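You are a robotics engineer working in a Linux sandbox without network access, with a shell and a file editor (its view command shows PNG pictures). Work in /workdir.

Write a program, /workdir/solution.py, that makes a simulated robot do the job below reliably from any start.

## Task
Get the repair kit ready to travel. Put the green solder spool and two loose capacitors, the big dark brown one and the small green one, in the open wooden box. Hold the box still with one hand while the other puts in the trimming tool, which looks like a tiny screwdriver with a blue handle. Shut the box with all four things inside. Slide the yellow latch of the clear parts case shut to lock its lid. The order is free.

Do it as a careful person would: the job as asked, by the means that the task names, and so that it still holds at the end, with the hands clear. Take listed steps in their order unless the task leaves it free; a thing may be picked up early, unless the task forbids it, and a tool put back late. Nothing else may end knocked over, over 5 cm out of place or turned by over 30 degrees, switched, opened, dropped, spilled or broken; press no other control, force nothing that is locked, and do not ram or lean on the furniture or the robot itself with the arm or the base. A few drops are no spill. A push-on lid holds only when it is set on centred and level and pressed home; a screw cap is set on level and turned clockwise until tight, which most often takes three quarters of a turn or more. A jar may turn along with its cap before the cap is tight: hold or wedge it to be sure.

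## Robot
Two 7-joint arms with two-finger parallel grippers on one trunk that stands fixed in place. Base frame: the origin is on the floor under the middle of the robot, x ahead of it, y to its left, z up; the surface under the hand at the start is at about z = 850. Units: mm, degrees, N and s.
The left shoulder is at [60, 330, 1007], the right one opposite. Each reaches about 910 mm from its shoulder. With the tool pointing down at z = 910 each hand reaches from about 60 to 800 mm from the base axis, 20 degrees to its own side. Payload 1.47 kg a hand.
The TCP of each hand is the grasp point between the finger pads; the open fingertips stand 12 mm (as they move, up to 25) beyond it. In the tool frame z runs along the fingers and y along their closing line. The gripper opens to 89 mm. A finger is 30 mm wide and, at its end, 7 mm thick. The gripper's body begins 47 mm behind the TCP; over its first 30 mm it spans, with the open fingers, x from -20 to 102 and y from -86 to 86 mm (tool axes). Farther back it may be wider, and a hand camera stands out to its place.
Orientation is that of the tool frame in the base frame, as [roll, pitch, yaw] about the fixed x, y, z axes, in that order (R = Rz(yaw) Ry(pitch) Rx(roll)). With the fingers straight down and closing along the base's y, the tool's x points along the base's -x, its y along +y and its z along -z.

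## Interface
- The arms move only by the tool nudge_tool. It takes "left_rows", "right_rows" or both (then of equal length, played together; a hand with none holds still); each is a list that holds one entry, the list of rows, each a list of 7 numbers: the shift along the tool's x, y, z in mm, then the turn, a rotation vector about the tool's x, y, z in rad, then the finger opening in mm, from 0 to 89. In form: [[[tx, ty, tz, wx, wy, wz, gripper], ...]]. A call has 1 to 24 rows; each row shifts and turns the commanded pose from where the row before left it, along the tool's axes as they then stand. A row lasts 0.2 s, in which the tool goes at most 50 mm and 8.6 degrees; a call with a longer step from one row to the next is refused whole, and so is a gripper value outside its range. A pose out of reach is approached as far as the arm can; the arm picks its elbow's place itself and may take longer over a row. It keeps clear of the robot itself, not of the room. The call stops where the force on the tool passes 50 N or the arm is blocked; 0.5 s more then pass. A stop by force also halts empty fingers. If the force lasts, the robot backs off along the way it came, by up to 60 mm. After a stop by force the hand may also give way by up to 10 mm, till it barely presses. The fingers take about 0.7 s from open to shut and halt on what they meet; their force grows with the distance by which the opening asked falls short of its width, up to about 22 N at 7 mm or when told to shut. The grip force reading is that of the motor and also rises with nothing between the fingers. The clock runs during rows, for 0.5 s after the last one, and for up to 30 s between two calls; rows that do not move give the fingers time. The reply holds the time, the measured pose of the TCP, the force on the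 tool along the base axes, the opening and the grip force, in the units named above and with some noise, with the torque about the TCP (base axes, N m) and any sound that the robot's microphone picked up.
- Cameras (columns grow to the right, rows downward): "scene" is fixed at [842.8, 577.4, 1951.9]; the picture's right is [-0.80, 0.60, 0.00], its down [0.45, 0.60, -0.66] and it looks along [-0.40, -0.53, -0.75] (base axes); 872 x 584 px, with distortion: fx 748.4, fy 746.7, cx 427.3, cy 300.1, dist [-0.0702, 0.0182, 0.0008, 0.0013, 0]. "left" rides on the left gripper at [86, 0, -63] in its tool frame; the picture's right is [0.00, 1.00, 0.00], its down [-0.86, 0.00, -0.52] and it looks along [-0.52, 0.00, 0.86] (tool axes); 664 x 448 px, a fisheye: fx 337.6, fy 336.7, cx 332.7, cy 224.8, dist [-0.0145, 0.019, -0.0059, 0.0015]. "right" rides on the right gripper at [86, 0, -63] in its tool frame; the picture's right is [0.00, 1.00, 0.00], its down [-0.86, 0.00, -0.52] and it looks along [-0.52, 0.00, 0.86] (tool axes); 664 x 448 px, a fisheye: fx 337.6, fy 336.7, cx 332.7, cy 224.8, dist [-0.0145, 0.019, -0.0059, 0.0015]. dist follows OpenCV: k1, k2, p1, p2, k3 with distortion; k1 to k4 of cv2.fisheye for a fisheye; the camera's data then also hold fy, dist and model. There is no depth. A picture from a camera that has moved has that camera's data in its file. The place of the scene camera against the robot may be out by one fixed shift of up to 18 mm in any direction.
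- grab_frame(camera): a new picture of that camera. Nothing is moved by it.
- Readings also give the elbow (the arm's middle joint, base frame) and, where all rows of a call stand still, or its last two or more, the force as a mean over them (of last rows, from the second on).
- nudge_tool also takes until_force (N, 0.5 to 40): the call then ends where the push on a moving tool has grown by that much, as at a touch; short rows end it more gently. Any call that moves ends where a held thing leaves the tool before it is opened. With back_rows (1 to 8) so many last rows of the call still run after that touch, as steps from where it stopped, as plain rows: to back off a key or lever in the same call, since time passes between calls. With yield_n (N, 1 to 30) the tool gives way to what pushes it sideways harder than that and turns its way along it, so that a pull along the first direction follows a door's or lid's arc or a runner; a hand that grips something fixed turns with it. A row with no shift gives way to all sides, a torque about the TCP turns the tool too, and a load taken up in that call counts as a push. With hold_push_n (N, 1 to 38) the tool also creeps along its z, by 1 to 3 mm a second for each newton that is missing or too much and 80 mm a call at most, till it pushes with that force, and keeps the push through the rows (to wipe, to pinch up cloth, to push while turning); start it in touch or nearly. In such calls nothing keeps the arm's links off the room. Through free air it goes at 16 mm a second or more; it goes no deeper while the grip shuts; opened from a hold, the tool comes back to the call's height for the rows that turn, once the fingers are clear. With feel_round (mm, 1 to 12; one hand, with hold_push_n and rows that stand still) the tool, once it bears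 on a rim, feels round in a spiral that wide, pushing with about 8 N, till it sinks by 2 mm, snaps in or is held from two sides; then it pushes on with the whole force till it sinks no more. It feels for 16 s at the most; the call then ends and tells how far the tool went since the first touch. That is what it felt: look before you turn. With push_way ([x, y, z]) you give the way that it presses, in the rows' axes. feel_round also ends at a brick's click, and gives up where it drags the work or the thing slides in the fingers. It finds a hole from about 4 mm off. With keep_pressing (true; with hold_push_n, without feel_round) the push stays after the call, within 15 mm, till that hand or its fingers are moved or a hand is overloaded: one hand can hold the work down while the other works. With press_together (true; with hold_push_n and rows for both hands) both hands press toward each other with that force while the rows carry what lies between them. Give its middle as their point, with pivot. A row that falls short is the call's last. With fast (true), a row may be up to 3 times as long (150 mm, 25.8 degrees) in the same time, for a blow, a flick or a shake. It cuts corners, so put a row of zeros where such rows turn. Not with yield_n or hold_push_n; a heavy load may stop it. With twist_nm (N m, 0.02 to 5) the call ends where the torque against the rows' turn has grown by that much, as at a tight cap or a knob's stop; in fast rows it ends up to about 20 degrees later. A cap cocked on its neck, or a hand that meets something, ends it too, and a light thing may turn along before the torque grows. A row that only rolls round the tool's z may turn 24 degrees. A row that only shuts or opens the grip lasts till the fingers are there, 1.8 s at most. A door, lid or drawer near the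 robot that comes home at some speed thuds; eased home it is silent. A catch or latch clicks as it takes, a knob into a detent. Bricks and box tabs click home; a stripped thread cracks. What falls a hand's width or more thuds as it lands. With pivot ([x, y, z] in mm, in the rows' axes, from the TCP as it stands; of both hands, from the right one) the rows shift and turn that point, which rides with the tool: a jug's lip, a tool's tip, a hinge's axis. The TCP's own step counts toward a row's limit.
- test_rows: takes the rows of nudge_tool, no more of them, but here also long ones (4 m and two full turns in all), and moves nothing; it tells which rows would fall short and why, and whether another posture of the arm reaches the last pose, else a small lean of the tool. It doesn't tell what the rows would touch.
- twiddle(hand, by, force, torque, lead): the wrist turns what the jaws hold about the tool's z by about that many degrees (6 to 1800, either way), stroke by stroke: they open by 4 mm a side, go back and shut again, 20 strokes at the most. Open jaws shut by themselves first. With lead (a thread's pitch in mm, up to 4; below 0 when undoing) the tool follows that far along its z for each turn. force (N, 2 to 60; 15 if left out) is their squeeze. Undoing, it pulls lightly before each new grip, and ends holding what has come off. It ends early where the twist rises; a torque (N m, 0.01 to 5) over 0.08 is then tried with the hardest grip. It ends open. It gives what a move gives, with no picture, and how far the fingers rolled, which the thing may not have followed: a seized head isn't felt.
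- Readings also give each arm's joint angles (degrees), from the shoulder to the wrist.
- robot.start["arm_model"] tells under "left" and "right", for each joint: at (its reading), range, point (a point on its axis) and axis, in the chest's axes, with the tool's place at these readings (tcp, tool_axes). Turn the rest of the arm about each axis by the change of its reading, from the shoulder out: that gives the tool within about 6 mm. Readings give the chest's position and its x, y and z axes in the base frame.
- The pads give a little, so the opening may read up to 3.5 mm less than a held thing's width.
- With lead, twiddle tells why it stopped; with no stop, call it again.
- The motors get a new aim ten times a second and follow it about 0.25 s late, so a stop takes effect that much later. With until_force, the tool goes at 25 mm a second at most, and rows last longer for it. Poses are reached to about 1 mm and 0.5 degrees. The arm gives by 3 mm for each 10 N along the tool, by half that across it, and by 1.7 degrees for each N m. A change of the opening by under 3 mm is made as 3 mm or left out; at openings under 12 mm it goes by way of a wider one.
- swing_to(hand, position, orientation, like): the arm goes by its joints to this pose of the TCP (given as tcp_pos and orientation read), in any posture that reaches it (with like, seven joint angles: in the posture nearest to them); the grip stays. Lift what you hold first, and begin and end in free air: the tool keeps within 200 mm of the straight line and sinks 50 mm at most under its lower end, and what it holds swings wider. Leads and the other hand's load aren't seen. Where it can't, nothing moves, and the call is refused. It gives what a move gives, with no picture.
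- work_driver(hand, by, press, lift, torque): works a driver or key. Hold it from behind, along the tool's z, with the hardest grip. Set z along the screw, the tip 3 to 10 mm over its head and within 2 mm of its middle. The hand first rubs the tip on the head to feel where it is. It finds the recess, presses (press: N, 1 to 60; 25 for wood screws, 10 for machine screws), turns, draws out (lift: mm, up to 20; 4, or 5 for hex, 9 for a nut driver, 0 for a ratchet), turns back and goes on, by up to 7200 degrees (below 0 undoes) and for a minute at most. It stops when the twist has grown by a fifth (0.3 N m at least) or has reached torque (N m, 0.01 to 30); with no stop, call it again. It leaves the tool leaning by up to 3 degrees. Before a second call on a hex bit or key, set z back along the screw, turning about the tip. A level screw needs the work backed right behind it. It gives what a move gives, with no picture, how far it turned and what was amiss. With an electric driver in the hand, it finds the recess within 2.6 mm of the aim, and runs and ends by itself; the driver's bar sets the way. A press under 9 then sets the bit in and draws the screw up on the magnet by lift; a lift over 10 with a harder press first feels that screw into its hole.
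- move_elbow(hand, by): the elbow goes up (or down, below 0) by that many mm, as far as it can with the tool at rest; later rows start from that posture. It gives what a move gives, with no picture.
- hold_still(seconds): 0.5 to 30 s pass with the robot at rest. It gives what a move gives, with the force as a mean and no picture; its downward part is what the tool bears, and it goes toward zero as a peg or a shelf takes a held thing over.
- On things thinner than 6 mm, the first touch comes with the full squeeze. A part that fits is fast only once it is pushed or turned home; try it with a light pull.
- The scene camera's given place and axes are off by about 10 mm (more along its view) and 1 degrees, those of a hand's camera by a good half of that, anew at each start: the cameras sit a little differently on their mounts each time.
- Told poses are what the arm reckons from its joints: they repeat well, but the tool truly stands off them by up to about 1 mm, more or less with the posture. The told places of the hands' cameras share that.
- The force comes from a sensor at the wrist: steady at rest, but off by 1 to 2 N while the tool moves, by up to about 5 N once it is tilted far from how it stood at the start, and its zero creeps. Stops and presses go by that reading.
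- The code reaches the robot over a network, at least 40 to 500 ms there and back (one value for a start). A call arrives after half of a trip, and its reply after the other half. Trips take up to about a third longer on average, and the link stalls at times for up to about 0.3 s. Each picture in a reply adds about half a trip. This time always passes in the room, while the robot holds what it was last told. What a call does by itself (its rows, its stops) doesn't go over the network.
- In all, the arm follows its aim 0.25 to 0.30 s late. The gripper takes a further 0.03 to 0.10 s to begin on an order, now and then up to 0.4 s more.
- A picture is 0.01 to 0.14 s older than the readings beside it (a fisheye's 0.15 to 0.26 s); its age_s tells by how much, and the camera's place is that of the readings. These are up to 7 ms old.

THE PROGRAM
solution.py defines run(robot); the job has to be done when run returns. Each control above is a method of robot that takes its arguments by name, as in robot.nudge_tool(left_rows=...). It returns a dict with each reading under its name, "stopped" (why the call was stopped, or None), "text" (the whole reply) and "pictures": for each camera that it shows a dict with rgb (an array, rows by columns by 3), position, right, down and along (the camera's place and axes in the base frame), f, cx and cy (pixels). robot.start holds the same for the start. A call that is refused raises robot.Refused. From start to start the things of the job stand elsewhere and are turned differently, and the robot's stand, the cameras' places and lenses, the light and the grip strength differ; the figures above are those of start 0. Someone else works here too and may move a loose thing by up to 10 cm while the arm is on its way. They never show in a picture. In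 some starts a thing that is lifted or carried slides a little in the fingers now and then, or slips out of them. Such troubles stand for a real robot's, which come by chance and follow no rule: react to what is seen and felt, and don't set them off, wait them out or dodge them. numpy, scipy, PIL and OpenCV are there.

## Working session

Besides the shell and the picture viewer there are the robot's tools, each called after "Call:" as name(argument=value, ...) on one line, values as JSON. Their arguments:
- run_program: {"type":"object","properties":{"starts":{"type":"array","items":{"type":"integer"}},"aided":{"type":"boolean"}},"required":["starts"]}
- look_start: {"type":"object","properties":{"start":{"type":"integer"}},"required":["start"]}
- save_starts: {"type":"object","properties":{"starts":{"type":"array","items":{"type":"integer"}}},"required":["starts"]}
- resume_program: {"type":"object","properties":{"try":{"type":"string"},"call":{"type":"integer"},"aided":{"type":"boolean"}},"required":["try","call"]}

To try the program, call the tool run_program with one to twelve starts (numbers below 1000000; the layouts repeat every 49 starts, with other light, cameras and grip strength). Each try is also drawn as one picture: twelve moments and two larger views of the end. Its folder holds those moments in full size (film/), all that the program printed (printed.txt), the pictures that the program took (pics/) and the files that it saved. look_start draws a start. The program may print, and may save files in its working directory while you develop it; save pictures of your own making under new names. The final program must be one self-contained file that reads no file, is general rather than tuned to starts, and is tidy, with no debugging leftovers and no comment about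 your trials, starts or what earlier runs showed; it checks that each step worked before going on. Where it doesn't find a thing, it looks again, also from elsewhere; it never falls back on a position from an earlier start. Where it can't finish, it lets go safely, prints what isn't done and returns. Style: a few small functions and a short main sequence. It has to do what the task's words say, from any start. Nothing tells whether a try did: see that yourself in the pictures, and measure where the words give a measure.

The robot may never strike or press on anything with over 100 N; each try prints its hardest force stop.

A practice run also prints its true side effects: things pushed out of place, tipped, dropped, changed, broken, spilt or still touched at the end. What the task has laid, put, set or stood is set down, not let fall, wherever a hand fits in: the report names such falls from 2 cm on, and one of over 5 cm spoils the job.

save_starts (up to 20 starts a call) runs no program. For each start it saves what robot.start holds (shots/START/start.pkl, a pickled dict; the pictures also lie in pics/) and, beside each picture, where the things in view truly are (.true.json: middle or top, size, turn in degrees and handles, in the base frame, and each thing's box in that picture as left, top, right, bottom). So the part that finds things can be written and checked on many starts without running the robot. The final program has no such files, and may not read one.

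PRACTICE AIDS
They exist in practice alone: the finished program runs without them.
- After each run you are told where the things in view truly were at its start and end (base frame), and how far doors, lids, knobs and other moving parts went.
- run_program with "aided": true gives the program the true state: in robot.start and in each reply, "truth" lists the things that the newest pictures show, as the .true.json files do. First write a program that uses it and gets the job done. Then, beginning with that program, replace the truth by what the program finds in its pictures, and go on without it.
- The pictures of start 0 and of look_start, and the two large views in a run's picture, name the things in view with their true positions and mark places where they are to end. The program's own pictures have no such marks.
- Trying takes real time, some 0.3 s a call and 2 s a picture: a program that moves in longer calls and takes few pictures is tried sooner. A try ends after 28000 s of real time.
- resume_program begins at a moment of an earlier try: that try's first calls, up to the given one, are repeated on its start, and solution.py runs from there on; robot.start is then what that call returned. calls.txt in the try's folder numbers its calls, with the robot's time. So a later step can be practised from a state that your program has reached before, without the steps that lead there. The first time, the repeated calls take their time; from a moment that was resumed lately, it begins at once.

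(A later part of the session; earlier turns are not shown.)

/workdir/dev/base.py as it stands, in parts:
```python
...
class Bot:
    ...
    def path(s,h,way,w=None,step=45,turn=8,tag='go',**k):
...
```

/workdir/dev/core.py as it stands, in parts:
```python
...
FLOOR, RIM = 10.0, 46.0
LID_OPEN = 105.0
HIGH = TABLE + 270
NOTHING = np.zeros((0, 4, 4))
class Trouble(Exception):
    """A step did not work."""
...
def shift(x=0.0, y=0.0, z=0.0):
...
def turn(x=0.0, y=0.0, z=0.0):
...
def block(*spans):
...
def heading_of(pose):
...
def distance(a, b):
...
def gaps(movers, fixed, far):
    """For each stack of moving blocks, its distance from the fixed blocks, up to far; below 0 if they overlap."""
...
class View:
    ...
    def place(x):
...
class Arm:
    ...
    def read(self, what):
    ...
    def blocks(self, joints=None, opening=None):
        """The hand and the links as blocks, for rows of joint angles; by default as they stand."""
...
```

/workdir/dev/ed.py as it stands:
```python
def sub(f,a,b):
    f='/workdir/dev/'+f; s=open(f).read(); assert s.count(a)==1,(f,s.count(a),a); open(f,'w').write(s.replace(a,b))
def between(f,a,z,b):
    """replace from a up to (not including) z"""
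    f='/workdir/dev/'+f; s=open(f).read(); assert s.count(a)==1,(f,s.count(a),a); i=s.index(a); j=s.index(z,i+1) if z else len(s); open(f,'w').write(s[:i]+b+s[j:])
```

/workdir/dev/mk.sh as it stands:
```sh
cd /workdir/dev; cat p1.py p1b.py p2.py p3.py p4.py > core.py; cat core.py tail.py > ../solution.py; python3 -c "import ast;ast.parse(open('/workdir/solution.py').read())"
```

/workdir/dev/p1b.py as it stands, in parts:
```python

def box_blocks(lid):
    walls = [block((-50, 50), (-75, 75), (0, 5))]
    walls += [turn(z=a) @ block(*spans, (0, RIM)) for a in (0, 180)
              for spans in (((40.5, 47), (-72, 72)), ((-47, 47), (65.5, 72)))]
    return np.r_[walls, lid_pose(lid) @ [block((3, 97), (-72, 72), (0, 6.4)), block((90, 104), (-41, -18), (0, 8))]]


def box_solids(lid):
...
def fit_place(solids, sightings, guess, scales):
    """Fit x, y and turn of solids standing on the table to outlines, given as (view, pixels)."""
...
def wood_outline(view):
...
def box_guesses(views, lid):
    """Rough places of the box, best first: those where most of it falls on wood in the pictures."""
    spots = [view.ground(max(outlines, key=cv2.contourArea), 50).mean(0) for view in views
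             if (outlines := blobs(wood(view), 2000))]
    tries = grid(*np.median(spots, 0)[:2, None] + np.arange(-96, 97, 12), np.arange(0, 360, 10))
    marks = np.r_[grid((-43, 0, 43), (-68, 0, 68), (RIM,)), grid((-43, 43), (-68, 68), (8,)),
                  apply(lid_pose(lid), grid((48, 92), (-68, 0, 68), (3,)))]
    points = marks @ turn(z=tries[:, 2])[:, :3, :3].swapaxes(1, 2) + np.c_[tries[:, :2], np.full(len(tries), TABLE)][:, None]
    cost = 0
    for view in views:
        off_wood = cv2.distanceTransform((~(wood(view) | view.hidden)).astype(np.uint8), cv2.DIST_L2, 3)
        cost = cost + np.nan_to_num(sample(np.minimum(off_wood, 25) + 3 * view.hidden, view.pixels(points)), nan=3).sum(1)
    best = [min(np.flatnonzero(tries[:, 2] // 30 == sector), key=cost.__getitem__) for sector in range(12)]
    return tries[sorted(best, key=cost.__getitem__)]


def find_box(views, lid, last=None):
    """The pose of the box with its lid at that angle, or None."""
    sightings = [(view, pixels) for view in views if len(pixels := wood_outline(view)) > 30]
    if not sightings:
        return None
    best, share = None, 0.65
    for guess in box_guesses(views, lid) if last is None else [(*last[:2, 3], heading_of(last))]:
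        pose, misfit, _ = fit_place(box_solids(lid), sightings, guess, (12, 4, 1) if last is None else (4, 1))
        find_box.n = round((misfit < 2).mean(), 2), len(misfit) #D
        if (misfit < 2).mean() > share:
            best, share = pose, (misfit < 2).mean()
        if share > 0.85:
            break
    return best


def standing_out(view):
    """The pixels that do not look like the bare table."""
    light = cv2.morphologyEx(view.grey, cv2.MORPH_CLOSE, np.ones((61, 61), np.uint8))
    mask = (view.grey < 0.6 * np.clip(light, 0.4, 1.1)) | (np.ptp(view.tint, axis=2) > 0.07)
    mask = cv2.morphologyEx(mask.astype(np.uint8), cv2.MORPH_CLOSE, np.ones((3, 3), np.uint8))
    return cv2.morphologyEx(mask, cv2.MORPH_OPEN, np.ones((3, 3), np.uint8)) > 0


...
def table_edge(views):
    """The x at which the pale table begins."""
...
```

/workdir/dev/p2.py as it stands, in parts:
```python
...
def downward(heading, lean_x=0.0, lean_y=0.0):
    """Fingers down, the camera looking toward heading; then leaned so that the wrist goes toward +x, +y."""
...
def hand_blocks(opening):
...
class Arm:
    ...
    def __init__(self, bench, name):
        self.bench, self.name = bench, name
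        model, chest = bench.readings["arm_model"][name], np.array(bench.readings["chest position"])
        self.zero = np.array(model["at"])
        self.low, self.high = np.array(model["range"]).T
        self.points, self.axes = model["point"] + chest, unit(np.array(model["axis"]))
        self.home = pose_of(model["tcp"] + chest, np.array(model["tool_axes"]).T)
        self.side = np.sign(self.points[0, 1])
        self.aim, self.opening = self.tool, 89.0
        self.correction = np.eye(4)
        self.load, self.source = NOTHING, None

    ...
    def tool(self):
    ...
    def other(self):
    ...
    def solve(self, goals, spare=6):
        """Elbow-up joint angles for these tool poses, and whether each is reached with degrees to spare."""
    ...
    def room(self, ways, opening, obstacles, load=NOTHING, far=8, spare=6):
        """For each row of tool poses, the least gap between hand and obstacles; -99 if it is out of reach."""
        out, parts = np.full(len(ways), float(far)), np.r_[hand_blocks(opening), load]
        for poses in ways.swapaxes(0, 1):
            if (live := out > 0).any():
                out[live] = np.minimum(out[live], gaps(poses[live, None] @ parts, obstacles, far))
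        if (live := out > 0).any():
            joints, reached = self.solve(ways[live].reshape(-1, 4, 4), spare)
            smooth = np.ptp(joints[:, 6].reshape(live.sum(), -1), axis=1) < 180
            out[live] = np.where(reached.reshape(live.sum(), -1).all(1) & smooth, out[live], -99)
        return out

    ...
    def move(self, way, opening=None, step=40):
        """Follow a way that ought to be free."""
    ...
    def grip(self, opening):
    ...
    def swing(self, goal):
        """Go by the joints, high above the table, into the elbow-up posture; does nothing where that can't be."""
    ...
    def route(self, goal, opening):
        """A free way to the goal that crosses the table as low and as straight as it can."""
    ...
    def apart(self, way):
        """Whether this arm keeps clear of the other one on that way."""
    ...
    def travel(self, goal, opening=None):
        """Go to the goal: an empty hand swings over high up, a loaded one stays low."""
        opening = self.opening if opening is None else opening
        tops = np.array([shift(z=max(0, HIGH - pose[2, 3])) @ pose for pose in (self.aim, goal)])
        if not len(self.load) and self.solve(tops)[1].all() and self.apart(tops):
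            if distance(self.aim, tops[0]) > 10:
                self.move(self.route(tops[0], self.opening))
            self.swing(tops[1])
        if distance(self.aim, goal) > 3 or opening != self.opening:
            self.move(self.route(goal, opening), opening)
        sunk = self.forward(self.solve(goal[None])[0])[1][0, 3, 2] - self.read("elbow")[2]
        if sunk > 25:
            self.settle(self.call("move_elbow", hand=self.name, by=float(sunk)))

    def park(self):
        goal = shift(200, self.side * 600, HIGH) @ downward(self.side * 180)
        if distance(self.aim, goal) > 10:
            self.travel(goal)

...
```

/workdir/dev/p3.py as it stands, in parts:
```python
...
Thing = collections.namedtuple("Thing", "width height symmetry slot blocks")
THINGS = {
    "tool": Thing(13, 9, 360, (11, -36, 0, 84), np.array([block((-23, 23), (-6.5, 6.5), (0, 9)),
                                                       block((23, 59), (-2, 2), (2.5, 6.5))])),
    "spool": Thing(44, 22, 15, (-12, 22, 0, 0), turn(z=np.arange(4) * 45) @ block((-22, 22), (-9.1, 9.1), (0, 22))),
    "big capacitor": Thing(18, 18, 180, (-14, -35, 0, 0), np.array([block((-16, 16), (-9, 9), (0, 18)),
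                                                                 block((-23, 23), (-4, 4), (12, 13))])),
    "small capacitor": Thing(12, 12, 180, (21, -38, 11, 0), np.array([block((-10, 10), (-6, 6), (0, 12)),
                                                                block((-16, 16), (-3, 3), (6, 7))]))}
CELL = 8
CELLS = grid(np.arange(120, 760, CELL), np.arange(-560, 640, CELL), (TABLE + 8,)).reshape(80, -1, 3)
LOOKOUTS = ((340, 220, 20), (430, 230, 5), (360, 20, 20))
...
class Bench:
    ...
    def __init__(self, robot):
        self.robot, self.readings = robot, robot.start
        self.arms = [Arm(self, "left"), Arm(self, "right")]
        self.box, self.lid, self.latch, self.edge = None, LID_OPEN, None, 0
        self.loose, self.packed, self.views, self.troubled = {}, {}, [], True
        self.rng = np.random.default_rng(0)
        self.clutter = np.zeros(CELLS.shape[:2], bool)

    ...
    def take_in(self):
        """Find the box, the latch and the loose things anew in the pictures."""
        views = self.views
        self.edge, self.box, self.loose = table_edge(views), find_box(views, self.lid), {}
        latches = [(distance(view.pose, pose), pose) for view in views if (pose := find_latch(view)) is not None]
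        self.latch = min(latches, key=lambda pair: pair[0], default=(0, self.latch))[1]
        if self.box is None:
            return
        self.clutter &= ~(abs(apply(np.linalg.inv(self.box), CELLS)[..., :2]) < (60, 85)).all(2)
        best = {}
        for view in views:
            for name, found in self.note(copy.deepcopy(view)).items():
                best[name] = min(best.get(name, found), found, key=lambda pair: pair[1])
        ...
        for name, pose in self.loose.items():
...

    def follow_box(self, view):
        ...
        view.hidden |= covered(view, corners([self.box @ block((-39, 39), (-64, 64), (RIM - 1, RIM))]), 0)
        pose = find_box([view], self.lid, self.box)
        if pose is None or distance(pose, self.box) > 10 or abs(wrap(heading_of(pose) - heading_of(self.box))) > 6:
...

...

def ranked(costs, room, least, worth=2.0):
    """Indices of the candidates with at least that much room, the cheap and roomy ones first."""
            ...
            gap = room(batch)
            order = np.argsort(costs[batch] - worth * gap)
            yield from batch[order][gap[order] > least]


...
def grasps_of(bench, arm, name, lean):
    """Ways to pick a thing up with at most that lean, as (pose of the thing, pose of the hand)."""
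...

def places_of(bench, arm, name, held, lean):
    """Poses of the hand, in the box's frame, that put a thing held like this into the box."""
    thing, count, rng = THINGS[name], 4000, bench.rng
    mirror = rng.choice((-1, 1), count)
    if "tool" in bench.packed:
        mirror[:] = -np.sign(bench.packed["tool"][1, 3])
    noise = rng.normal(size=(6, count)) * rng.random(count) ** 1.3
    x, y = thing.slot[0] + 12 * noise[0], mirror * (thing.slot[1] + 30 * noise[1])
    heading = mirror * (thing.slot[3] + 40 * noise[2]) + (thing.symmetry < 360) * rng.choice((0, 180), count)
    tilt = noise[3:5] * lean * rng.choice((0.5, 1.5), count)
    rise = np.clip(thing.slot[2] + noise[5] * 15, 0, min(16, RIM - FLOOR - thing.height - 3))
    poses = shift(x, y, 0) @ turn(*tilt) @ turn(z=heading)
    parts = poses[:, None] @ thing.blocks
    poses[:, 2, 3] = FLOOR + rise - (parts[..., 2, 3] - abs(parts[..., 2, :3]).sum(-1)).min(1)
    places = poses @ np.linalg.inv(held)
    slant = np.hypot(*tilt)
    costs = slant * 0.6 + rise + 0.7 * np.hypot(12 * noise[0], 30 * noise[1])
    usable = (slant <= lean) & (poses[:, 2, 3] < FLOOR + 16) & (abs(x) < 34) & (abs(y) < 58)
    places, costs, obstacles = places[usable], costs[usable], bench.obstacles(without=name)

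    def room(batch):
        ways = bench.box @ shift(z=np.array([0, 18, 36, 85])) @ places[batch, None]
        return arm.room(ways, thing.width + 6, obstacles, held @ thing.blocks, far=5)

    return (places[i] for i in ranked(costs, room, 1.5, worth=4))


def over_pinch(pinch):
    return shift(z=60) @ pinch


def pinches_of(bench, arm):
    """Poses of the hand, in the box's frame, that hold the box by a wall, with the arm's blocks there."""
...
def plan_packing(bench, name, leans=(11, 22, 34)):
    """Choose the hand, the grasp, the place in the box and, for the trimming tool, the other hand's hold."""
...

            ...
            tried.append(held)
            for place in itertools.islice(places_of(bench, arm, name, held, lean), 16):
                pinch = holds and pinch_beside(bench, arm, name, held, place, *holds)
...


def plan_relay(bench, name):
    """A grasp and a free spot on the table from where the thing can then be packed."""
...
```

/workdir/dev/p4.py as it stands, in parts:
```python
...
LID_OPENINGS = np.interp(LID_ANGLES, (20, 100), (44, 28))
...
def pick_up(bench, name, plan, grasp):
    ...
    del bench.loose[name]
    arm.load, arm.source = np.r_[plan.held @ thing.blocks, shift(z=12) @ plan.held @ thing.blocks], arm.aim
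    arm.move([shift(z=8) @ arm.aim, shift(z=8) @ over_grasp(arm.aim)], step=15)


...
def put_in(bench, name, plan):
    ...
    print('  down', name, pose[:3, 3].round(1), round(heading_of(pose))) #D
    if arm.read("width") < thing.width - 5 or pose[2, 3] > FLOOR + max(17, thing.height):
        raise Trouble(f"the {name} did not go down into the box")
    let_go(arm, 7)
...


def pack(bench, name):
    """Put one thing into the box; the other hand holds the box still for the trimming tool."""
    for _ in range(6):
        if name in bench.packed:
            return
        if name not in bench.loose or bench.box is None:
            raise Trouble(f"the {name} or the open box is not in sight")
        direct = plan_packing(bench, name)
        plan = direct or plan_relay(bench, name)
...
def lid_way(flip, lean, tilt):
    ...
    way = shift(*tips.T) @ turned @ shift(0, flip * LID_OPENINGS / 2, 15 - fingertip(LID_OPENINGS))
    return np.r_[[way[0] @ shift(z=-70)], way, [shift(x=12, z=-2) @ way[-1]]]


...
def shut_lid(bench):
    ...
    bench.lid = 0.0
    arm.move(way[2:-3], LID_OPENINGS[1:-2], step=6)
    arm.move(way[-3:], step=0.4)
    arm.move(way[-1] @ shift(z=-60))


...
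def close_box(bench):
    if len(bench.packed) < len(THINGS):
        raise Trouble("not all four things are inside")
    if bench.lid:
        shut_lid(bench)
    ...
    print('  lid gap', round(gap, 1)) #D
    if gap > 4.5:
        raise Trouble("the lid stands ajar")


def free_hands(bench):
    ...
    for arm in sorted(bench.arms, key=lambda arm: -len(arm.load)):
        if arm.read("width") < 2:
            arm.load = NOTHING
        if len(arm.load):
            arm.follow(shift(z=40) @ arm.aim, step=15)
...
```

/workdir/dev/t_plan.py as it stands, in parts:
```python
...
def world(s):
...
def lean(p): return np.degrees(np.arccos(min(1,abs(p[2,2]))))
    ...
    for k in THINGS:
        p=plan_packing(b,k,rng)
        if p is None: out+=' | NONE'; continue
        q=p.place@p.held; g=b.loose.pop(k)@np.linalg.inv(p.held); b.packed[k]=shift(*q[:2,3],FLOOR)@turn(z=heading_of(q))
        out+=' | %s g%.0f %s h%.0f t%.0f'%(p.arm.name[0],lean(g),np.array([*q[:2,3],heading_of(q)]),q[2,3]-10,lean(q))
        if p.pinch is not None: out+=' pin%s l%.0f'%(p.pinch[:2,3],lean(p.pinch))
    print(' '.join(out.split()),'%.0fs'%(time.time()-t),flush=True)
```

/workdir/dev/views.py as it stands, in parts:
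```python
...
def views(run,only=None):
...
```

```bash
cd /workdir/dev; cp -r . /tmp/dev_016 2>/dev/null; cat > /tmp/e1.py <<'E'
import sys; sys.path.insert(0,'/workdir/dev')
from ed import *
sub('p2.py','''        out, parts = np.full(len(ways), float(far)), np.r_[hand_blocks(opening), load]
''','''        out, parts = np.full(len(ways), float(far)), np.r_[hand_blocks(opening), load]
        obstacles = np.r_[obstacles, [shift(*self.other.points[0]) @ block((-90, 90), (-90, 90), (-300, 340))]]
''')
sub('p2.py','''        if not len(self.load) and self.solve(tops)[1].all() and self.apart(tops):
            if distance(self.aim, tops[0]) > 10:
                self.move(self.route(tops[0], self.opening))
            self.swing(tops[1])
''','''        tops = tops[1:] if distance(self.aim, tops[0]) < 30 else tops
        if not len(self.load) and self.solve(tops)[1].all() and self.apart(tops):
            if len(tops) > 1:
                self.move(self.route(tops[0], self.opening))
            self.swing(tops[-1])
''')
sub('p2.py','''shift(200, self.side * 600, HIGH) @ downward(self.side * 180)''','''shift(100, self.side * 800, HIGH) @ downward(self.side * -90)''')
sub('p3.py','block((-23, 23), (-4, 4), (12, 13))','block((-24.5, 24.5), (-4, 4), (9, 13))')
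sub('p3.py','block((-16, 16), (-3, 3), (6, 7))','block((-18, 18), (-3, 3), (6, 7))')
between('p3.py','def places_of','def over_pinch','''def places_of(bench, arm, name, held, lean):
    """Poses of the hand, in the box's frame, that put a thing held like this into the box; the best first."""
    thing, obstacles = THINGS[name], bench.obstacles(without=name)
    mirrors = [-np.sign(bench.packed["tool"][1, 3])] if "tool" in bench.packed else (-1, 1)
    slots = [np.array([*thing.slot, 0, 0]) * (1, mirror, 1, mirror, 1, 1) + (0, 0, 0, flip, 0, 0)
             for mirror in mirrors for flip in range(0, 360, max(180, thing.symmetry))]

    def rate(tries, slot):
        x, y, rise, heading, *tilt = tries.T
        poses = shift(x, y, 0) @ turn(*tilt) @ turn(z=heading)
        parts = poses[:, None] @ thing.blocks
        poses[:, 2, 3] = FLOOR + abs(rise) - (parts[..., 2, 3] - abs(parts[..., 2, :3]).sum(-1)).min(1)
        usable = (np.hypot(*tilt) <= lean) & (poses[:, 2, 3] < FLOOR + 14) & (abs(x) < 34) & (abs(y) < 58)
        tries, places = tries[usable], poses[usable] @ np.linalg.inv(held)
        ways = bench.box @ shift(z=np.array([0, 18, 36, 85])) @ places[:, None]
        room = arm.room(ways, thing.width + 6, obstacles, held @ thing.blocks, far=bench.margin)
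        costs = 0.6 * np.hypot(*tries[:, 4:].T) + abs(tries[:, 2]) + 0.7 * np.hypot(*(tries - slot)[:, :2].T) - 5 * room
        return [(costs[i], room[i], tries[i], places[i]) for i in np.argsort(costs)[:8]]

    found = []
    for slot in slots:
        seeds = np.tile(slot, (10, 1))
        for scale in (1, 0.4, 0.2, 0.1):
            noise = bench.rng.normal(size=(len(seeds), 20, 6)) * bench.rng.random((len(seeds), 20, 1))
            noise[:, 0] = 0
            best = rate((seeds[:, None] + scale * noise * (12, 24, 12, 50, lean, lean)).reshape(-1, 6), slot)
            seeds = np.array([entry[2] for entry in best])
            found += best[:2]
    return [place for _, room, _, place in sorted(found, key=lambda entry: entry[0]) if room > 2]


''')
sub('p3.py','''        self.rng = np.random.default_rng(0)
''','''        self.rng, self.margin = np.random.default_rng(0), 4.5
''')
sub('p3.py','itertools.islice(places_of(bench, arm, name, held, lean), 16)','places_of(bench, arm, name, held, lean)')
sub('p3.py','def ranked(costs, room, least, worth=2.0):','def ranked(costs, room, least):')
sub('p3.py','costs[batch] - worth * gap','costs[batch] - 2 * gap')
sub('t_plan.py','plan_packing(b,k,rng)','plan_packing(b,k)')
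sub('t_plan.py',"""q=p.place@p.held;""","""q=p.place@p.held; m=p.arm.room(b.box@shift(z=np.array([0,18,36,85]))@p.place[None,None],THINGS[k].width+6,b.obstacles(without=k),p.held@THINGS[k].blocks)[0];""")
sub('t_plan.py',"""        if p.pinch is not None: out+=' pin%s l%.0f'%(p.pinch[:2,3],lean(p.pinch))""","""        out+=' m%.1f'%m
        if p.pinch is not None: out+=' pin l%.0f'%(lean(p.pinch))""")
E
python3 /tmp/e1.py; time python3 t_plan.py
```

```text
0 | r g20 [ 11. -36. 89.] h2 t3 m4.9 pin l28 | r g0 [ -9. 21. -165.] h12 t2 m4.5 | r g0 [-14. -34. 179.] h8 t6 m2.4 | r g10 [ 19. -39. -1.] h14 t8 m2.1 12s
2 | l g10 [ 11. -36. 89.] h1 t2 m4.9 pin l28 | l g0 [-15. 17. 175.] h3 t5 m2.1 | l g31 [-11. -27. -76.] h11 t20 m2.6 | r g10 [ 15. -36. 179.] h14 t8 m3.4 8s
3 | l g0 [ 11. 36. -88.] h1 t1 m4.9 pin l40 | l g0 [ -14. -19. -178.] h5 t8 m3.7 | r g0 [ -14. 35. -177.] h5 t6 m2.3 | NONE 15s
4 | r g10 [ 11. -36. 85.] h1 t1 m4.5 pin l60 | r g0 [-14. 20. 177.] h3 t7 m4.6 | l g10 [-14. -35. 174.] h2 t1 m2.0 | NONE 8s
5 | r g0 [ 11. -36. 86.] h1 t0 m4.6 pin l40 | r g0 [-14. 21. 178.] h3 t4 m3.6 | l g20 [-12. -33. -89.] h14 t17 m2.3 | r g0 [ 19. -38. -178.] h13 t0 m3.5 2s
6 | r g0 [ 11. 36. -85.] h1 t0 m4.5 pin l40 | l g10 [ -13. -21. -174.] h0 t1 m4.4 | r g0 [ -11. 37. -167.] h13 t6 m2.6 | r g10 [ 19. 30. -177.] h14 t7 m2.7 4s
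7 | r g0 [ 11. -36. 89.] h1 t1 m4.6 pin l40 | r g0 [ -9. 20. -173.] h12 t4 m4.4 | r g0 [-14. -32. 179.] h5 t6 m2.3 | NONE 10s
8 | r g10 [ 11. -36. 86.] h1 t2 m4.9 pin l60 | l g20 [-13. 22. 177.] h1 t1 m4.1 | l g0 [-14. -37. 178.] h5 t5 m2.3 | NONE 13s
9 | r g0 [ 11. 36. -85.] h1 t0 m4.5 pin l40 | r g0 [ -13. -21. -176.] h3 t4 m3.9 | r g0 [ -14. 35. -174.] h6 t7 m2.1 | r g10 [17. 39. -1.] h14 t13 m2.1 3s
10 | r g0 [ 11. -36. 87.] h0 t2 m4.6 pin l40 | l g0 [-15. 23. 180.] h3 t5 m3.7 | l g0 [-14. -31. 176.] h4 t5 m2.1 | NONE 12s
12 | r g0 [ 11. 36. -89.] h0 t1 m4.5 pin l40 | l g0 [ -9. -22. -170.] h13 t6 m4.5 | r g0 [-14. 35. 180.] h4 t3 m2.1 | l g10 [19. 31. -4.] h14 t9 m2.3 4s
13 | r g0 [ 11. 36. -85.] h1 t1 m4.5 pin l40 | l g0 [ -13. -21. -175.] h3 t6 m4.7 | l g0 [ -14. 30. -176.] h6 t6 m2.6 | NONE 12s
14 | r g0 [ 11. 36. -91.] h1 t1 m5.1 pin l50 | l g0 [ -8. -21. -172.] h12 t3 m4.4 | l g0 [-15. 35. 179.] h6 t6 m2.4 | l g20 [ 20. 21. -48.] h14 t6 m2.6 9s
15 | r g0 [ 11. 36. -86.] h1 t1 m4.6 pin l40 | l g10 [ -14. -22. -179.] h1 t1 m4.3 | l g0 [ -15. 35. -180.] h6 t5 m2.1 | l g10 [17. 34. 5.] h14 t11 m2.2 3s
16 | r g10 [ 11. -36. 88.] h1 t2 m4.8 pin l60 | r g0 [-14. 22. 175.] h2 t5 m2.5 | r g0 [-14. -34. 179.] h7 t6 m2.3 | l g10 [ 19. -38. 180.] h14 t8 m2.0 12s
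17 | NONE | l g0 [ -11. 20. -180.] h2 t4 m4.5 | l g0 [ -12. -35. -174.] h2 t8 m4.5 | NONE 52s
18 | r g0 [ 11. -36. 91.] h1 t0 m4.6 pin l40 | l g0 [ -6. 19. -177.] h11 t3 m4.5 | l g0 [ -14. -34. -179.] h8 t4 m2.3 | r g10 [ 18. -32. -1.] h14 t12 m2.2 9s
19 | l g10 [ 11. 36. -83.] h1 t2 m4.8 pin l60 | r g0 [ -12. -22. -176.] h4 t6 m4.6 | l g0 [ -14. 34. -174.] h5 t7 m2.3 | r g10 [17. 31. 3.] h14 t14 m2.1 11s
20 | r g0 [ 11. 36. -85.] h1 t1 m4.6 pin l40 | l g0 [ -14. -21. -176.] h4 t6 m4.3 | l g0 [ -14. 37. -177.] h5 t5 m2.1 | r g10 [17. 26. 5.] h13 t10 m3.1 5s
21 | l g10 [ 11. 36. -87.] h1 t2 m5.0 pin l60 | l g0 [ -14. -22. -175.] h4 t6 m3.6 | l g0 [ -14. 35. -179.] h5 t7 m2.1 | NONE 9s
22 | l g0 [ 11. -36. 90.] h1 t1 m4.6 pin l40 | l g0 [ -10. 21. -162.] h13 t5 m4.4 | l g0 [-10. -35. 151.] h14 t3 m3.5 | l g20 [ 19. -25. -6.] h13 t3 m2.2 5s
23 | r g0 [ 11. 36. -85.] h1 t0 m4.5 pin l40 | l g0 [ -14. -21. -179.] h6 t6 m4.4 | l g0 [ -14. 35. -174.] h6 t7 m2.1 | r g10 [17. 24. 4.] h13 t12 m3.2 6s
24 | r g10 [ 11. 36. -85.] h1 t1 m4.6 pin l60 | l g0 [ -13. -21. -178.] h3 t5 m3.9 | l g0 [ -14. 35. -177.] h5 t5 m2.0 | NONE 23s
25 | r g10 [ 11. 35. -82.] h1 t1 m4.5 pin l40 | l g0 [ -13. -19. -174.] h3 t6 m4.5 | l g0 [ -14. 33. -173.] h8 t9 m2.4 | NONE 15s
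26 | r g0 [ 11. -36. 87.] h0 t2 m4.6 pin l40 | l g0 [-15. 23. 180.] h3 t5 m3.7 | l g0 [-14. -31. 176.] h4 t5 m2.1 | NONE 11s
27 | NONE | r g0 [ -10. 21. -180.] h2 t3 m4.7 | l g10 [ -9. -32. 153.] h3 t9 m4.6 | r g20 [ 15. -14. -92.] h14 t4 m2.4 11s
28 | r g0 [ 11. 36. -90.] h1 t1 m5.2 pin l40 | l g0 [ -11. -22. -174.] h14 t7 m4.4 | l g0 [-14. 33. 180.] h6 t5 m2.5 | NONE 10s
29 | l g10 [ 11. -36. 89.] h1 t1 m4.5 pin l60 | l g0 [ -9. 20. -163.] h12 t2 m4.3 | l g0 [-14. -34. 180.] h4 t5 m2.1 | l g10 [ 18. -38. 3.] h14 t8 m2.0 8s
real	5m3.640s
user	5m1.014s
sys	0m1.644s
```

```bash
cd /workdir/dev
cat > /tmp/e2.py <<'E'
import sys; sys.path.insert(0,'/workdir/dev')
from ed import *
old=open('/tmp/dev_016/p3.py').read()
body=old[old.index('def places_of'):old.index('def over_pinch')]
between('p3.py','def places_of','def over_pinch','''def places_of(bench, arm, name, held, lean):
    """Poses of the hand, in the box's frame, that put a thing held like this into the box, near its slot."""
    thing, count, rng = THINGS[name], 3000, bench.rng
    mirror = rng.choice((-1, 1), count)
    if "tool" in bench.packed:
        mirror[:] = -np.sign(bench.packed["tool"][1, 3])
    noise = rng.normal(size=(6, count)) * rng.random(count) ** 1.3
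    x, y = thing.slot[0] + 12 * noise[0], mirror * (thing.slot[1] + 24 * noise[1])
    heading = mirror * (thing.slot[3] + 50 * noise[2]) + (thing.symmetry < 360) * rng.choice((0, 180), count)
    tilt = noise[3:5] * lean * rng.choice((0.5, 1.5), count)
    rise = np.clip(thing.slot[2] + noise[5] * 15, 0, min(16, RIM - FLOOR - thing.height - 3))
    poses = shift(x, y, 0) @ turn(*tilt) @ turn(z=heading)
    parts = poses[:, None] @ thing.blocks
    poses[:, 2, 3] = FLOOR + rise - (parts[..., 2, 3] - abs(parts[..., 2, :3]).sum(-1)).min(1)
    slant = np.hypot(*tilt)
    costs = 0.6 * slant + 0.3 * rise + np.hypot(12 * noise[0], 24 * noise[1]) + 5 * abs(noise[2])
    usable = (slant <= lean) & (poses[:, 2, 3] < FLOOR + 18) & (abs(x) < 34) & (abs(y) < 58)
    places, costs, obstacles = poses[usable] @ np.linalg.inv(held), costs[usable], bench.obstacles(without=name)

    def room(batch):
        ways = bench.box @ shift(z=np.array([0, 18, 36, 85])) @ places[batch, None]
        return arm.room(ways, thing.width + 6, obstacles, held @ thing.blocks, far=bench.margin)

    return (places[i] for i in ranked(costs, room, 0.5, worth=5))


''')
sub('p3.py','for place in places_of(bench, arm, name, held, lean)','for place in itertools.islice(places_of(bench, arm, name, held, lean), 16)')
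sub('p3.py','def ranked(costs, room, least):','def ranked(costs, room, least, worth=2):')
sub('p3.py','costs[batch] - 2 * gap','costs[batch] - worth * gap')
sub('p3.py','np.random.default_rng(0), 4.5','np.random.default_rng(0), 2.5')
between('p3.py','THINGS = {','CELL = 8','''THINGS = {
    "tool": Thing(13, 9, 360, (12, -36, 0, 87),
                  np.array([block((-23, 23), (-6.5, 6.5), (0, 9)), block((23, 59), (-2, 2), (2.5, 6.5))])),
    "small capacitor": Thing(12, 12, 180, (17.5, 37.5, 8, 0),
                             np.array([block((-10, 10), (-6, 6), (0, 12)), block((-18, 18), (-3, 3), (5, 7))])),
    "spool": Thing(44, 22, 15, (-13.5, 21.5, 9, 0),
                   turn(z=np.arange(4) * 45) @ block((-22, 22), (-9.1, 9.1), (0, 22))),
    "big capacitor": Thing(18, 18, 180, (-10.5, -34.5, 12, 0),
                           np.array([block((-16, 16), (-9, 9), (0, 18)), block((-24.5, 24.5), (-4, 4), (8, 13))]))}
''')
sub('p1b.py','''def box_blocks(lid):
''','''def box_blocks(lid):
    """The box and its lid; the walls are taken a little thick, so that nothing is planned to graze them."""
''')
sub('p1b.py','(((40.5, 47), (-72, 72)), ((-47, 47), (65.5, 72)))','(((38, 47), (-72, 72)), ((-47, 47), (63, 72)))')
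E
python3 /tmp/e2.py; (python3 t_plan.py 0 2 3 4 5 6 7 8 9 10 12 13 14 15 > /tmp/o1 &  python3 t_plan.py 16 17 18 19 20 21 22 23 24 25 26 27 28 29 > /tmp/o2; wait); cat /tmp/o1 /tmp/o2 | sed 's/\. / /g; s/\.\]/]/g; s/\[ /[/g'
```

```text
0 | r g20 [12 36 -89] h0 t1 m2.1 pin l28 | l g0 [18 -37 -180] h8 t0 m2.5 | r g0 [-14 -21 -173] h12 t5 m0.6 | r g0 [-10 34 180] h11 t0 m2.2 2s
2 | r g0 [12 36 -87] h0 t0 m2.5 pin l40 | r g0 [17 -37 -180] h8 t0 m2.5 | l g0 [-12 -18 179] h10 t2 m1.0 | l g22 [-9 33 178] h13 t8 m1.9 5s
3 | l g0 [12 36 -87] h0 t0 m2.5 pin l40 | r g0 [18 -37 180] h8 t0 m2.5 | l g0 [-13 -20 -177] h10 t2 m1.1 | r g0 [-11 35 -180] h12 t1 m2.2 7s
4 | r g20 [12 -36 87] h0 t1 m1.5 pin l50 | r g20 [17 37 180] h8 t0 m2.5 | r g0 [-12 18 177] h10 t4 m1.7 | l g0 [-11 -34 179] h12 t1 m2.6 22s
5 | r g0 [12 -36 87] h0 t0 m2.5 pin l40 | r g0 [17 37 180] h8 t0 m2.5 | r g0 [-13 20 173] h10 t3 m1.0 | l g20 [-10 -34 -180] h11 t0 m1.9 1s
6 | r g0 [12 36 -87] h0 t0 m2.5 pin l40 | r g0 [17 -37 -180] h8 t0 m2.5 | l g10 [-14 -21 -178] h9 t0 m0.6 | r g0 [-10 34 -179] h12 t1 m2.6 1s
7 | r g0 [12 -36 87] h0 t0 m2.5 pin l40 | r g10 [17 37 -180] h8 t0 m2.5 | r g0 [-13 19 -180] h11 t2 m1.2 | r g0 [-10 -34 179] h12 t0 m2.5 2s
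8 | r g20 [12 -36 87] h0 t1 m1.7 pin l50 | r g0 [17 37 180] h8 t0 m2.5 | l g20 [-14 21 178] h10 t0 m0.8 | l g0 [-11 -34 -180] h12 t1 m2.4 12s
9 | r g0 [12 36 -87] h0 t0 m2.5 pin l40 | r g0 [17 -37 180] h8 t0 m2.5 | r g0 [-13 -20 -173] h10 t3 m0.9 | r g0 [-10 34 180] h12 t0 m2.2 1s
10 | r g0 [12 -36 87] h0 t0 m2.5 pin l40 | l g0 [17 37 -180] h8 t0 m2.5 | l g0 [-15 21 179] h12 t3 m1.4 | l g0 [-10 -34 180] h12 t1 m2.5 3s
12 | r g0 [12 36 -87] h0 t0 m2.5 pin l40 | l g0 [17 -37 180] h8 t0 m2.5 | l g0 [-13 -20 -174] h9 t2 m0.8 | r g0 [-10 35 -179] h12 t0 m2.2 2s
13 | r g0 [12 36 -87] h0 t0 m2.5 pin l40 | r g0 [17 -37 -180] h8 t0 m2.5 | l g0 [-13 -18 -176] h8 t2 m1.1 | l g0 [-10 34 -180] h12 t1 m2.4 2s
14 | r g10 [12 36 -89] h0 t0 m2.7 pin l40 | l g0 [18 -38 -180] h8 t0 m2.5 | l g0 [-12 -19 -176] h10 t2 m1.0 | l g0 [-10 35 180] h12 t0 m2.2 9s
15 | r g0 [12 36 -87] h0 t0 m2.5 pin l40 | r g0 [17 -37 -180] h8 t0 m2.5 | l g10 [-14 -21 -179] h8 t0 m0.8 | l g0 [-10 34 180] h12 t1 m2.6 3s
16 | r g20 [12 -36 87] h1 t1 m2.0 pin l50 | r g0 [17 38 180] h8 t0 m2.5 | r g0 [-13 19 -178] h10 t2 m0.8 | r g0 [-10 -34 179] h12 t1 m2.7 22s
17 | NONE | l g0 [18 38 180] h8 t0 m2.5 | l g0 [-14 -22 180] h10 t2 m1.7 | l g0 [-11 34 -180] h12 t0 m2.0 25s
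18 | r g0 [12 -36 87] h0 t0 m2.5 pin l40 | r g0 [17 38 180] h8 t0 m2.5 | l g0 [-14 21 178] h12 t3 m1.1 | l g0 [-10 -34 180] h12 t1 m2.5 3s
19 | r g0 [12 36 -87] h0 t0 m2.5 pin l40 | r g0 [17 -37 180] h8 t0 m2.5 | r g0 [-15 -20 176] h9 t3 m0.8 | l g0 [-10 35 -180] h12 t0 m2.3 11s
20 | r g0 [12 36 -87] h0 t0 m2.5 pin l40 | r g0 [17 -38 -180] h8 t0 m2.5 | l g0 [-15 -21 -179] h10 t3 m1.2 | l g0 [-10 34 -179] h12 t1 m2.5 2s
21 | l g20 [12 36 -86] h1 t1 m1.8 pin l50 | l g10 [16 -38 -179] h6 t0 m1.2 | l g0 [-15 -20 -175] h13 t9 m0.7 | l g0 [-11 34 -180] h13 t1 m2.5 16s
22 | l g0 [12 -36 87] h0 t0 m2.5 pin l40 | l g10 [13 37 -172] h10 t3 m1.9 | l g0 [-11 14 167] h14 t8 m3.0 | l g0 [-9 -33 165] h11 t0 m0.9 2s
23 | r g0 [12 36 -87] h0 t0 m2.5 pin l40 | r g0 [17 -37 180] h8 t0 m2.5 | l g0 [-13 -20 -173] h10 t3 m0.9 | l g0 [-10 34 180] h12 t0 m2.2 1s
24 | r g20 [12 36 -87] h0 t1 m1.7 pin l50 | l g0 [18 -38 180] h8 t0 m2.5 | l g0 [-15 -20 -179] h11 t4 m1.2 | l g0 [-10 34 -180] h12 t0 m2.3 33s
25 | r g10 [12 36 -90] h0 t0 m2.5 pin l40 | r g0 [18 -37 -180] h8 t0 m2.5 | l g0 [-14 -21 -173] h12 t5 m0.6 | l g0 [-10 34 180] h11 t0 m2.2 1s
26 | r g0 [12 -36 87] h0 t0 m2.5 pin l40 | r g0 [17 37 -180] h8 t0 m2.5 | l g0 [-15 21 179] h12 t3 m1.4 | l g0 [-10 -34 180] h12 t1 m2.5 3s
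27 | NONE | r g0 [17 37 -178] h0 t2 m2.6 | r g0 [-13 -22 179] h12 t5 m2.6 | l g10 [-12 30 169] h18 t8 m2.2 6s
28 | r g10 [12 36 -90] h0 t1 m2.7 pin l40 | r g0 [17 -37 180] h8 t0 m2.5 | l g0 [-12 -16 -175] h12 t4 m2.3 | l g0 [-10 34 -180] h13 t0 m2.5 6s
29 | l g20 [12 36 -89] h1 t1 m2.1 pin l40 | l g0 [17 -37 180] h8 t0 m2.5 | l g0 [-15 -20 -178] h10 t3 m1.0 | l g0 [-10 34 179] h12 t1 m2.3 21s
```

```bash
cd /workdir/dev; python3 - <<'E'
import sys; sys.path.insert(0,'/workdir/dev')
from ed import *
sub('p3.py','(-13.5, 21.5, 9, 0)','(-13.5, 19, 9, 0)')
E
cat > /tmp/t8.py <<'E'
import os,sys; os.chdir('/workdir/dev'); sys.path.insert(0,'.')
exec(open('t_plan.py').read().split("if __name__")[0])
for s in (17,27,4,16,24):
    b=world(s); print(s,'box',b.box[:2,3],round(heading_of(b.box)),'tool',b.loose['tool'][:2,3],round(heading_of(b.loose['tool'])))
    for arm in b.arms:
        P=pinches_of(b,arm.other); G=list(grasps_of(b,arm,'tool',34))
        print('  ',arm.name,'pinches',len(P[0]),'grasps',len(G),end=' ')
        for frame,g in G[:3]+G[-1:]:
            held=np.linalg.inv(g)@frame; pl=list(itertools.islice(places_of(b,arm,'tool',held,34),60))
            best=0
            for p in pl:
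                if len(P[0]):
                    way=b.box@shift(z=np.array([0,40,85]))@p
                    best=max(best,gaps(P[1],arm.blocks(arm.solve(way)[0],19).reshape(-1,4,4),45).max())
            print('[lean %.0f places %d best %.0f]'%(lean(g),len(pl),best),end=' ')
        print()
E
python3 /tmp/t8.py; grep -h plan /workdir/runs/016_start17/out.txt
```

```text
17 box [379. 375.] -120 tool [ 343. -235.] 95
   left pinches 14 grasps 8 [lean 0 places 60 best 5] [lean 0 places 60 best 0] [lean 10 places 60 best 3] [lean 30 places 20 best 0] 
   right pinches 54 grasps 14 [lean 0 places 0 best 0] [lean 0 places 1 best 0] [lean 10 places 0 best 0] [lean 30 places 1 best 0] 
27 box [264.  73.] 116 tool [206. -50.] -60
   left pinches 54 grasps 1 [lean 30 places 33 best 3] [lean 30 places 27 best 0] 
   right pinches 43 grasps 2 [lean 30 places 29 best 0] [lean 30 places 57 best 19] [lean 30 places 59 best 24] 
4 box [224.  83.] 40 tool [ 292. -253.] 148
   left pinches 58 grasps 8 [lean 0 places 60 best 0] [lean 0 places 60 best 0] [lean 10 places 60 best 38] [lean 30 places 15 best 0] 
   right pinches 44 grasps 10 [lean 0 places 60 best 10] [lean 0 places 60 best 0] [lean 10 places 60 best 21] [lean 30 places 60 best 29] 
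16 box [298.  89.] 153 tool [ 330. -199.] -89
   left pinches 38 grasps 7 [lean 10 places 60 best 0] [lean 10 places 60 best 0] [lean 10 places 60 best 3] [lean 30 places 60 best 29] 
   right pinches 55 grasps 11 [lean 10 places 60 best 35] [lean 10 places 60 best 0] [lean 10 places 60 best 21] [lean 30 places 60 best 31] 
24 box [432. 249.] 110 tool [ 272. -218.] 90
   left pinches 14 grasps 10 [lean 0 places 60 best 0] [lean 0 places 60 best 0] [lean 10 places 60 best 10] [lean 30 places 20 best 0] 
   right pinches 66 grasps 14 [lean 0 places 60 best 0] [lean 0 places 60 best 12] [lean 10 places 51 best 12] [lean 30 places 27 best 0] 
  plan tool right False [ -0.   0. -57.] [ 338. -104.  850.] None
  plan tool left True [ 10.  -0. -56.] [ 11. -36.  10.] [[-0.9, 0.0, -0.5], [18.5, 68.8, 55.1]]
  plan spool left True [  0.  -0. -57.] [-12.  23.  12.] None
  plan big capacitor left True [  0.   0. -57.] [-16. -28.  12.] None
  plan small capacitor left True [  0.  -0. -57.] [ 21. -35.  21.] None
```

```bash
cd /workdir/dev; cat > /tmp/e3.py <<'E'
import sys; sys.path.insert(0,'/workdir/dev')
from ed import *
between('p1b.py','def find_box(','def standing_out','''def find_box(views, lids, last=None):
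    """The pose of the box, or None, and which of these angles its lid has."""
    sightings = [(view, pixels) for view in views if len(pixels := wood_outline(view)) > 30]
    best, share = (None, lids[0]), 0.65
    for lid in lids if sightings else ():
        for guess in box_guesses(views, lid) if last is None else [(*last[:2, 3], heading_of(last))]:
            pose, misfit, _ = fit_place(box_solids(lid), sightings, guess, (12, 4, 1) if last is None else (4, 1))
            find_box.n = float(round((misfit < 2).mean(), 2)), len(misfit) #D
            if (misfit < 2).mean() > share:
                best, share = (pose, lid), (misfit < 2).mean()
            if share > 0.85:
                return best
    return best


''')
sub('p3.py','''        views = self.views
        self.edge, self.box, self.loose = table_edge(views), find_box(views, self.lid), {}
''','''        views, before = self.views, self.box
        self.edge, self.loose = table_edge(views), {}
        self.box, self.lid = find_box(views, (self.lid, LID_OPEN - self.lid))
''')
sub('p3.py','''        if self.box is None:
            return
''','''        if self.box is None:
            return
        if not self.lid and before is not None and self.box[:3, 0] @ before[:3, 0] < 0:
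            self.box = self.box @ turn(z=180)
''')
sub('p3.py','pose = find_box([view], self.lid, self.box)','pose, _ = find_box([view], [self.lid], self.box)')
sub('p3.py','self.loose, self.packed, self.views, self.troubled = {}, {}, [], True','self.loose, self.packed, self.dropped, self.views, self.troubled = {}, {}, {}, [], True')
sub('p2.py','self.load, self.source = NOTHING, None','self.load, self.holds, self.source = NOTHING, None, None')
sub('p4.py','''    arm.load, arm.source = np.r_[plan.held @ thing.blocks, shift(z=12) @ plan.held @ thing.blocks], arm.aim
''','''    arm.load = np.r_[plan.held @ thing.blocks, shift(z=12) @ plan.held @ thing.blocks]
    arm.holds, arm.source = name, arm.aim
''')
sub('p4.py','''    if arm.read("width") < thing.width - 5 or pose[2, 3] > FLOOR + max(17, thing.height):
''','''    if arm.read("width") < thing.width - 5 or pose[2, 3] > FLOOR + max(19, thing.height):
        bench.margin += 2
''')
sub('p4.py','''def pack(bench, name):
    """Put one thing into the box; the other hand holds the box still for the trimming tool."""
    for _ in range(6):
        if name in bench.packed:
            return
        if name not in bench.loose or bench.box is None:
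            raise Trouble(f"the {name} or the open box is not in sight")
''','''def account_for(bench, name):
    """A thing that is nowhere on the table is in the box if it slipped from the fingers right above it."""
    if name in bench.dropped:
        spot = (np.linalg.inv(bench.box) @ bench.dropped.pop(name))[:2, 3]
        if (abs(spot) < (55, 80)).all():
            bench.packed[name] = shift(*np.clip(spot, (-20, -45), (20, 45)), FLOOR) @ turn(z=THINGS[name].slot[3])
            return
    raise Trouble(f"the {name} is not in sight")


def pack(bench, name):
    """Put one thing into the box; the other hand holds the box still for the trimming tool."""
    if bench.box is None or not bench.lid:
        raise Trouble("no open box is in sight")
    if name not in bench.loose and name not in bench.packed:
        account_for(bench, name)
    for _ in range(6):
        if name in bench.packed:
            return
''')
sub('p4.py','''    return np.r_[[way[0] @ shift(z=-70)], way, [shift(x=12, z=-2) @ way[-1]]]
''','''    clear = shift(x=12, z=-2) @ way[-1]
    return np.r_[[way[0] @ shift(z=-70)], way, [clear, clear @ shift(z=-20), shift(x=10, z=70) @ clear]]
''')
sub('p4.py','''    arm.move(way[2:-3], LID_OPENINGS[1:-2], step=6)
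    arm.move(way[-3:], step=0.4)
    arm.move(way[-1] @ shift(z=-60))
''','''    arm.move(way[2:-5], LID_OPENINGS[1:-2], step=6)
    arm.move(way[-5:-2], step=0.4)
    arm.move(way[-2:], step=15)
''')
sub('p4.py','''    if len(bench.packed) < len(THINGS):
        raise Trouble("not all four things are inside")
''','''    if bench.box is None:
        raise Trouble("the box is not in sight")
''')
sub('p4.py','''    if gap > 4.5:
        raise Trouble("the lid stands ajar")
''','''    if not -2.5 < gap < 4.5:
        raise Trouble("the lid does not lie flat on the box")
''')
sub('p4.py','''        if arm.read("width") < 2:
            arm.load = NOTHING
''','''        if len(arm.load) and arm.grip(0) < 2:
            bench.dropped[arm.holds], arm.load = arm.tool, NOTHING
''')
sub('t_plan.py',"""        if p is None: out+=' | NONE'; continue
""","""        if p is None:
            try: p=plan_relay(b,k)
            except Trouble: out+=' | NONE'; continue
            b.loose[k]=p.place@p.held; out+=' | relay'; p=plan_packing(b,k)
            if p is None: out+=' NONE'; continue
""")
E
python3 /tmp/e3.py; sh mk.sh; (python3 t_plan.py 17 2 22 > /tmp/o1 &  python3 t_plan.py 27 21 0 > /tmp/o2; wait); cat /tmp/o1 /tmp/o2 | sed 's/\. / /g; s/\.\]/]/g; s/\[ /[/g'
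cat > /tmp/t9.py <<'E'
import sys; sys.path.insert(0,'/workdir/dev')
from views import *; import core
for r in ('016_start12','016_start13','016_start15','016_start16'):
    V=[v for v in views(r) if 'look_around' in v.tag]
    for S in (V[:6],V[-6:]):
        o=[]
        for lid in (105,0):
            sight=[(v,p) for v in S if len(p:=wood_outline(v))>30]
            o.append(max((fit_place(box_solids(lid),sight,g,(12,4,1))[1]<2).mean() for g in box_guesses(S,lid)[:5]).round(2))
        print(r,[v.i for v in S][0],*o)
E
python3 /tmp/t9.py
```

```text
17 | relay | l g20 [12 35 -89] h1 t0 m2.0 pin l50 | l g0 [17 -37 -180] h8 t0 m2.5 | l g0 [-13 -18 -180] h9 t2 m1.5 | l g0 [-11 34 180] h12 t1 m2.6 45s
2 | r g0 [12 36 -87] h0 t0 m2.5 pin l40 | r g0 [17 -37 -180] h8 t0 m2.5 | l g0 [-14 -19 179] h9 t3 m1.5 | l g22 [-9 33 178] h13 t8 m1.9 5s
22 | l g0 [12 -36 87] h0 t0 m2.5 pin l40 | l g10 [13 37 -172] h10 t3 m1.9 | l g0 [-10 10 -166] h13 t5 m1.8 | l g0 [0 -33 -163] h12 t1 m2.4 3s
27 | relay | r g0 [12 36 -87] h0 t0 m2.5 pin l40 | r g0 [18 -37 180] h8 t0 m2.5 | r g0 [-13 -19 -179] h9 t2 m1.0 | l g10 [-11 34 168] h18 t10 m3.7 6s
21 | l g20 [12 36 -86] h1 t1 m1.8 pin l50 | l g10 [16 -38 -179] h6 t0 m1.2 | l g0 [-13 -17 -179] h11 t3 m2.0 | l g0 [-11 34 -180] h13 t1 m2.5 14s
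0 | r g20 [12 36 -89] h0 t1 m2.1 pin l28 | l g0 [18 -37 -180] h8 t0 m2.5 | r g0 [-12 -18 179] h9 t2 m1.3 | r g0 [-10 34 180] h11 t0 m2.2 1s
016_start12 5 0.92 0.41
016_start12 127 0.84 0.94
016_start13 5 0.95 0.41
016_start13 123 0.91 0.97
016_start15 5 0.92 0.41
016_start15 217 0.9 0.93
016_start16 5 0.92 0.41
016_start16 145 0.86 0.94
```

```bash
cd /workdir/dev; cat > /tmp/e4.py <<'E'
import sys; sys.path.insert(0,'/workdir/dev')
from ed import *
sub('p1b.py','''    return tries[sorted(best, key=cost.__getitem__)]''','''    return tries[sorted(best, key=cost.__getitem__)[:12 if lid else 3]]''')
sub('p1b.py','best, share = (None, lids[0]), 0.65','best, share = (None, lids[-1]), 0.65')
sub('p3.py','find_box(views, (self.lid, LID_OPEN - self.lid))','find_box(views, (0, LID_OPEN))')
E
python3 /tmp/e4.py; sh mk.sh
```

```text
(no output)
```

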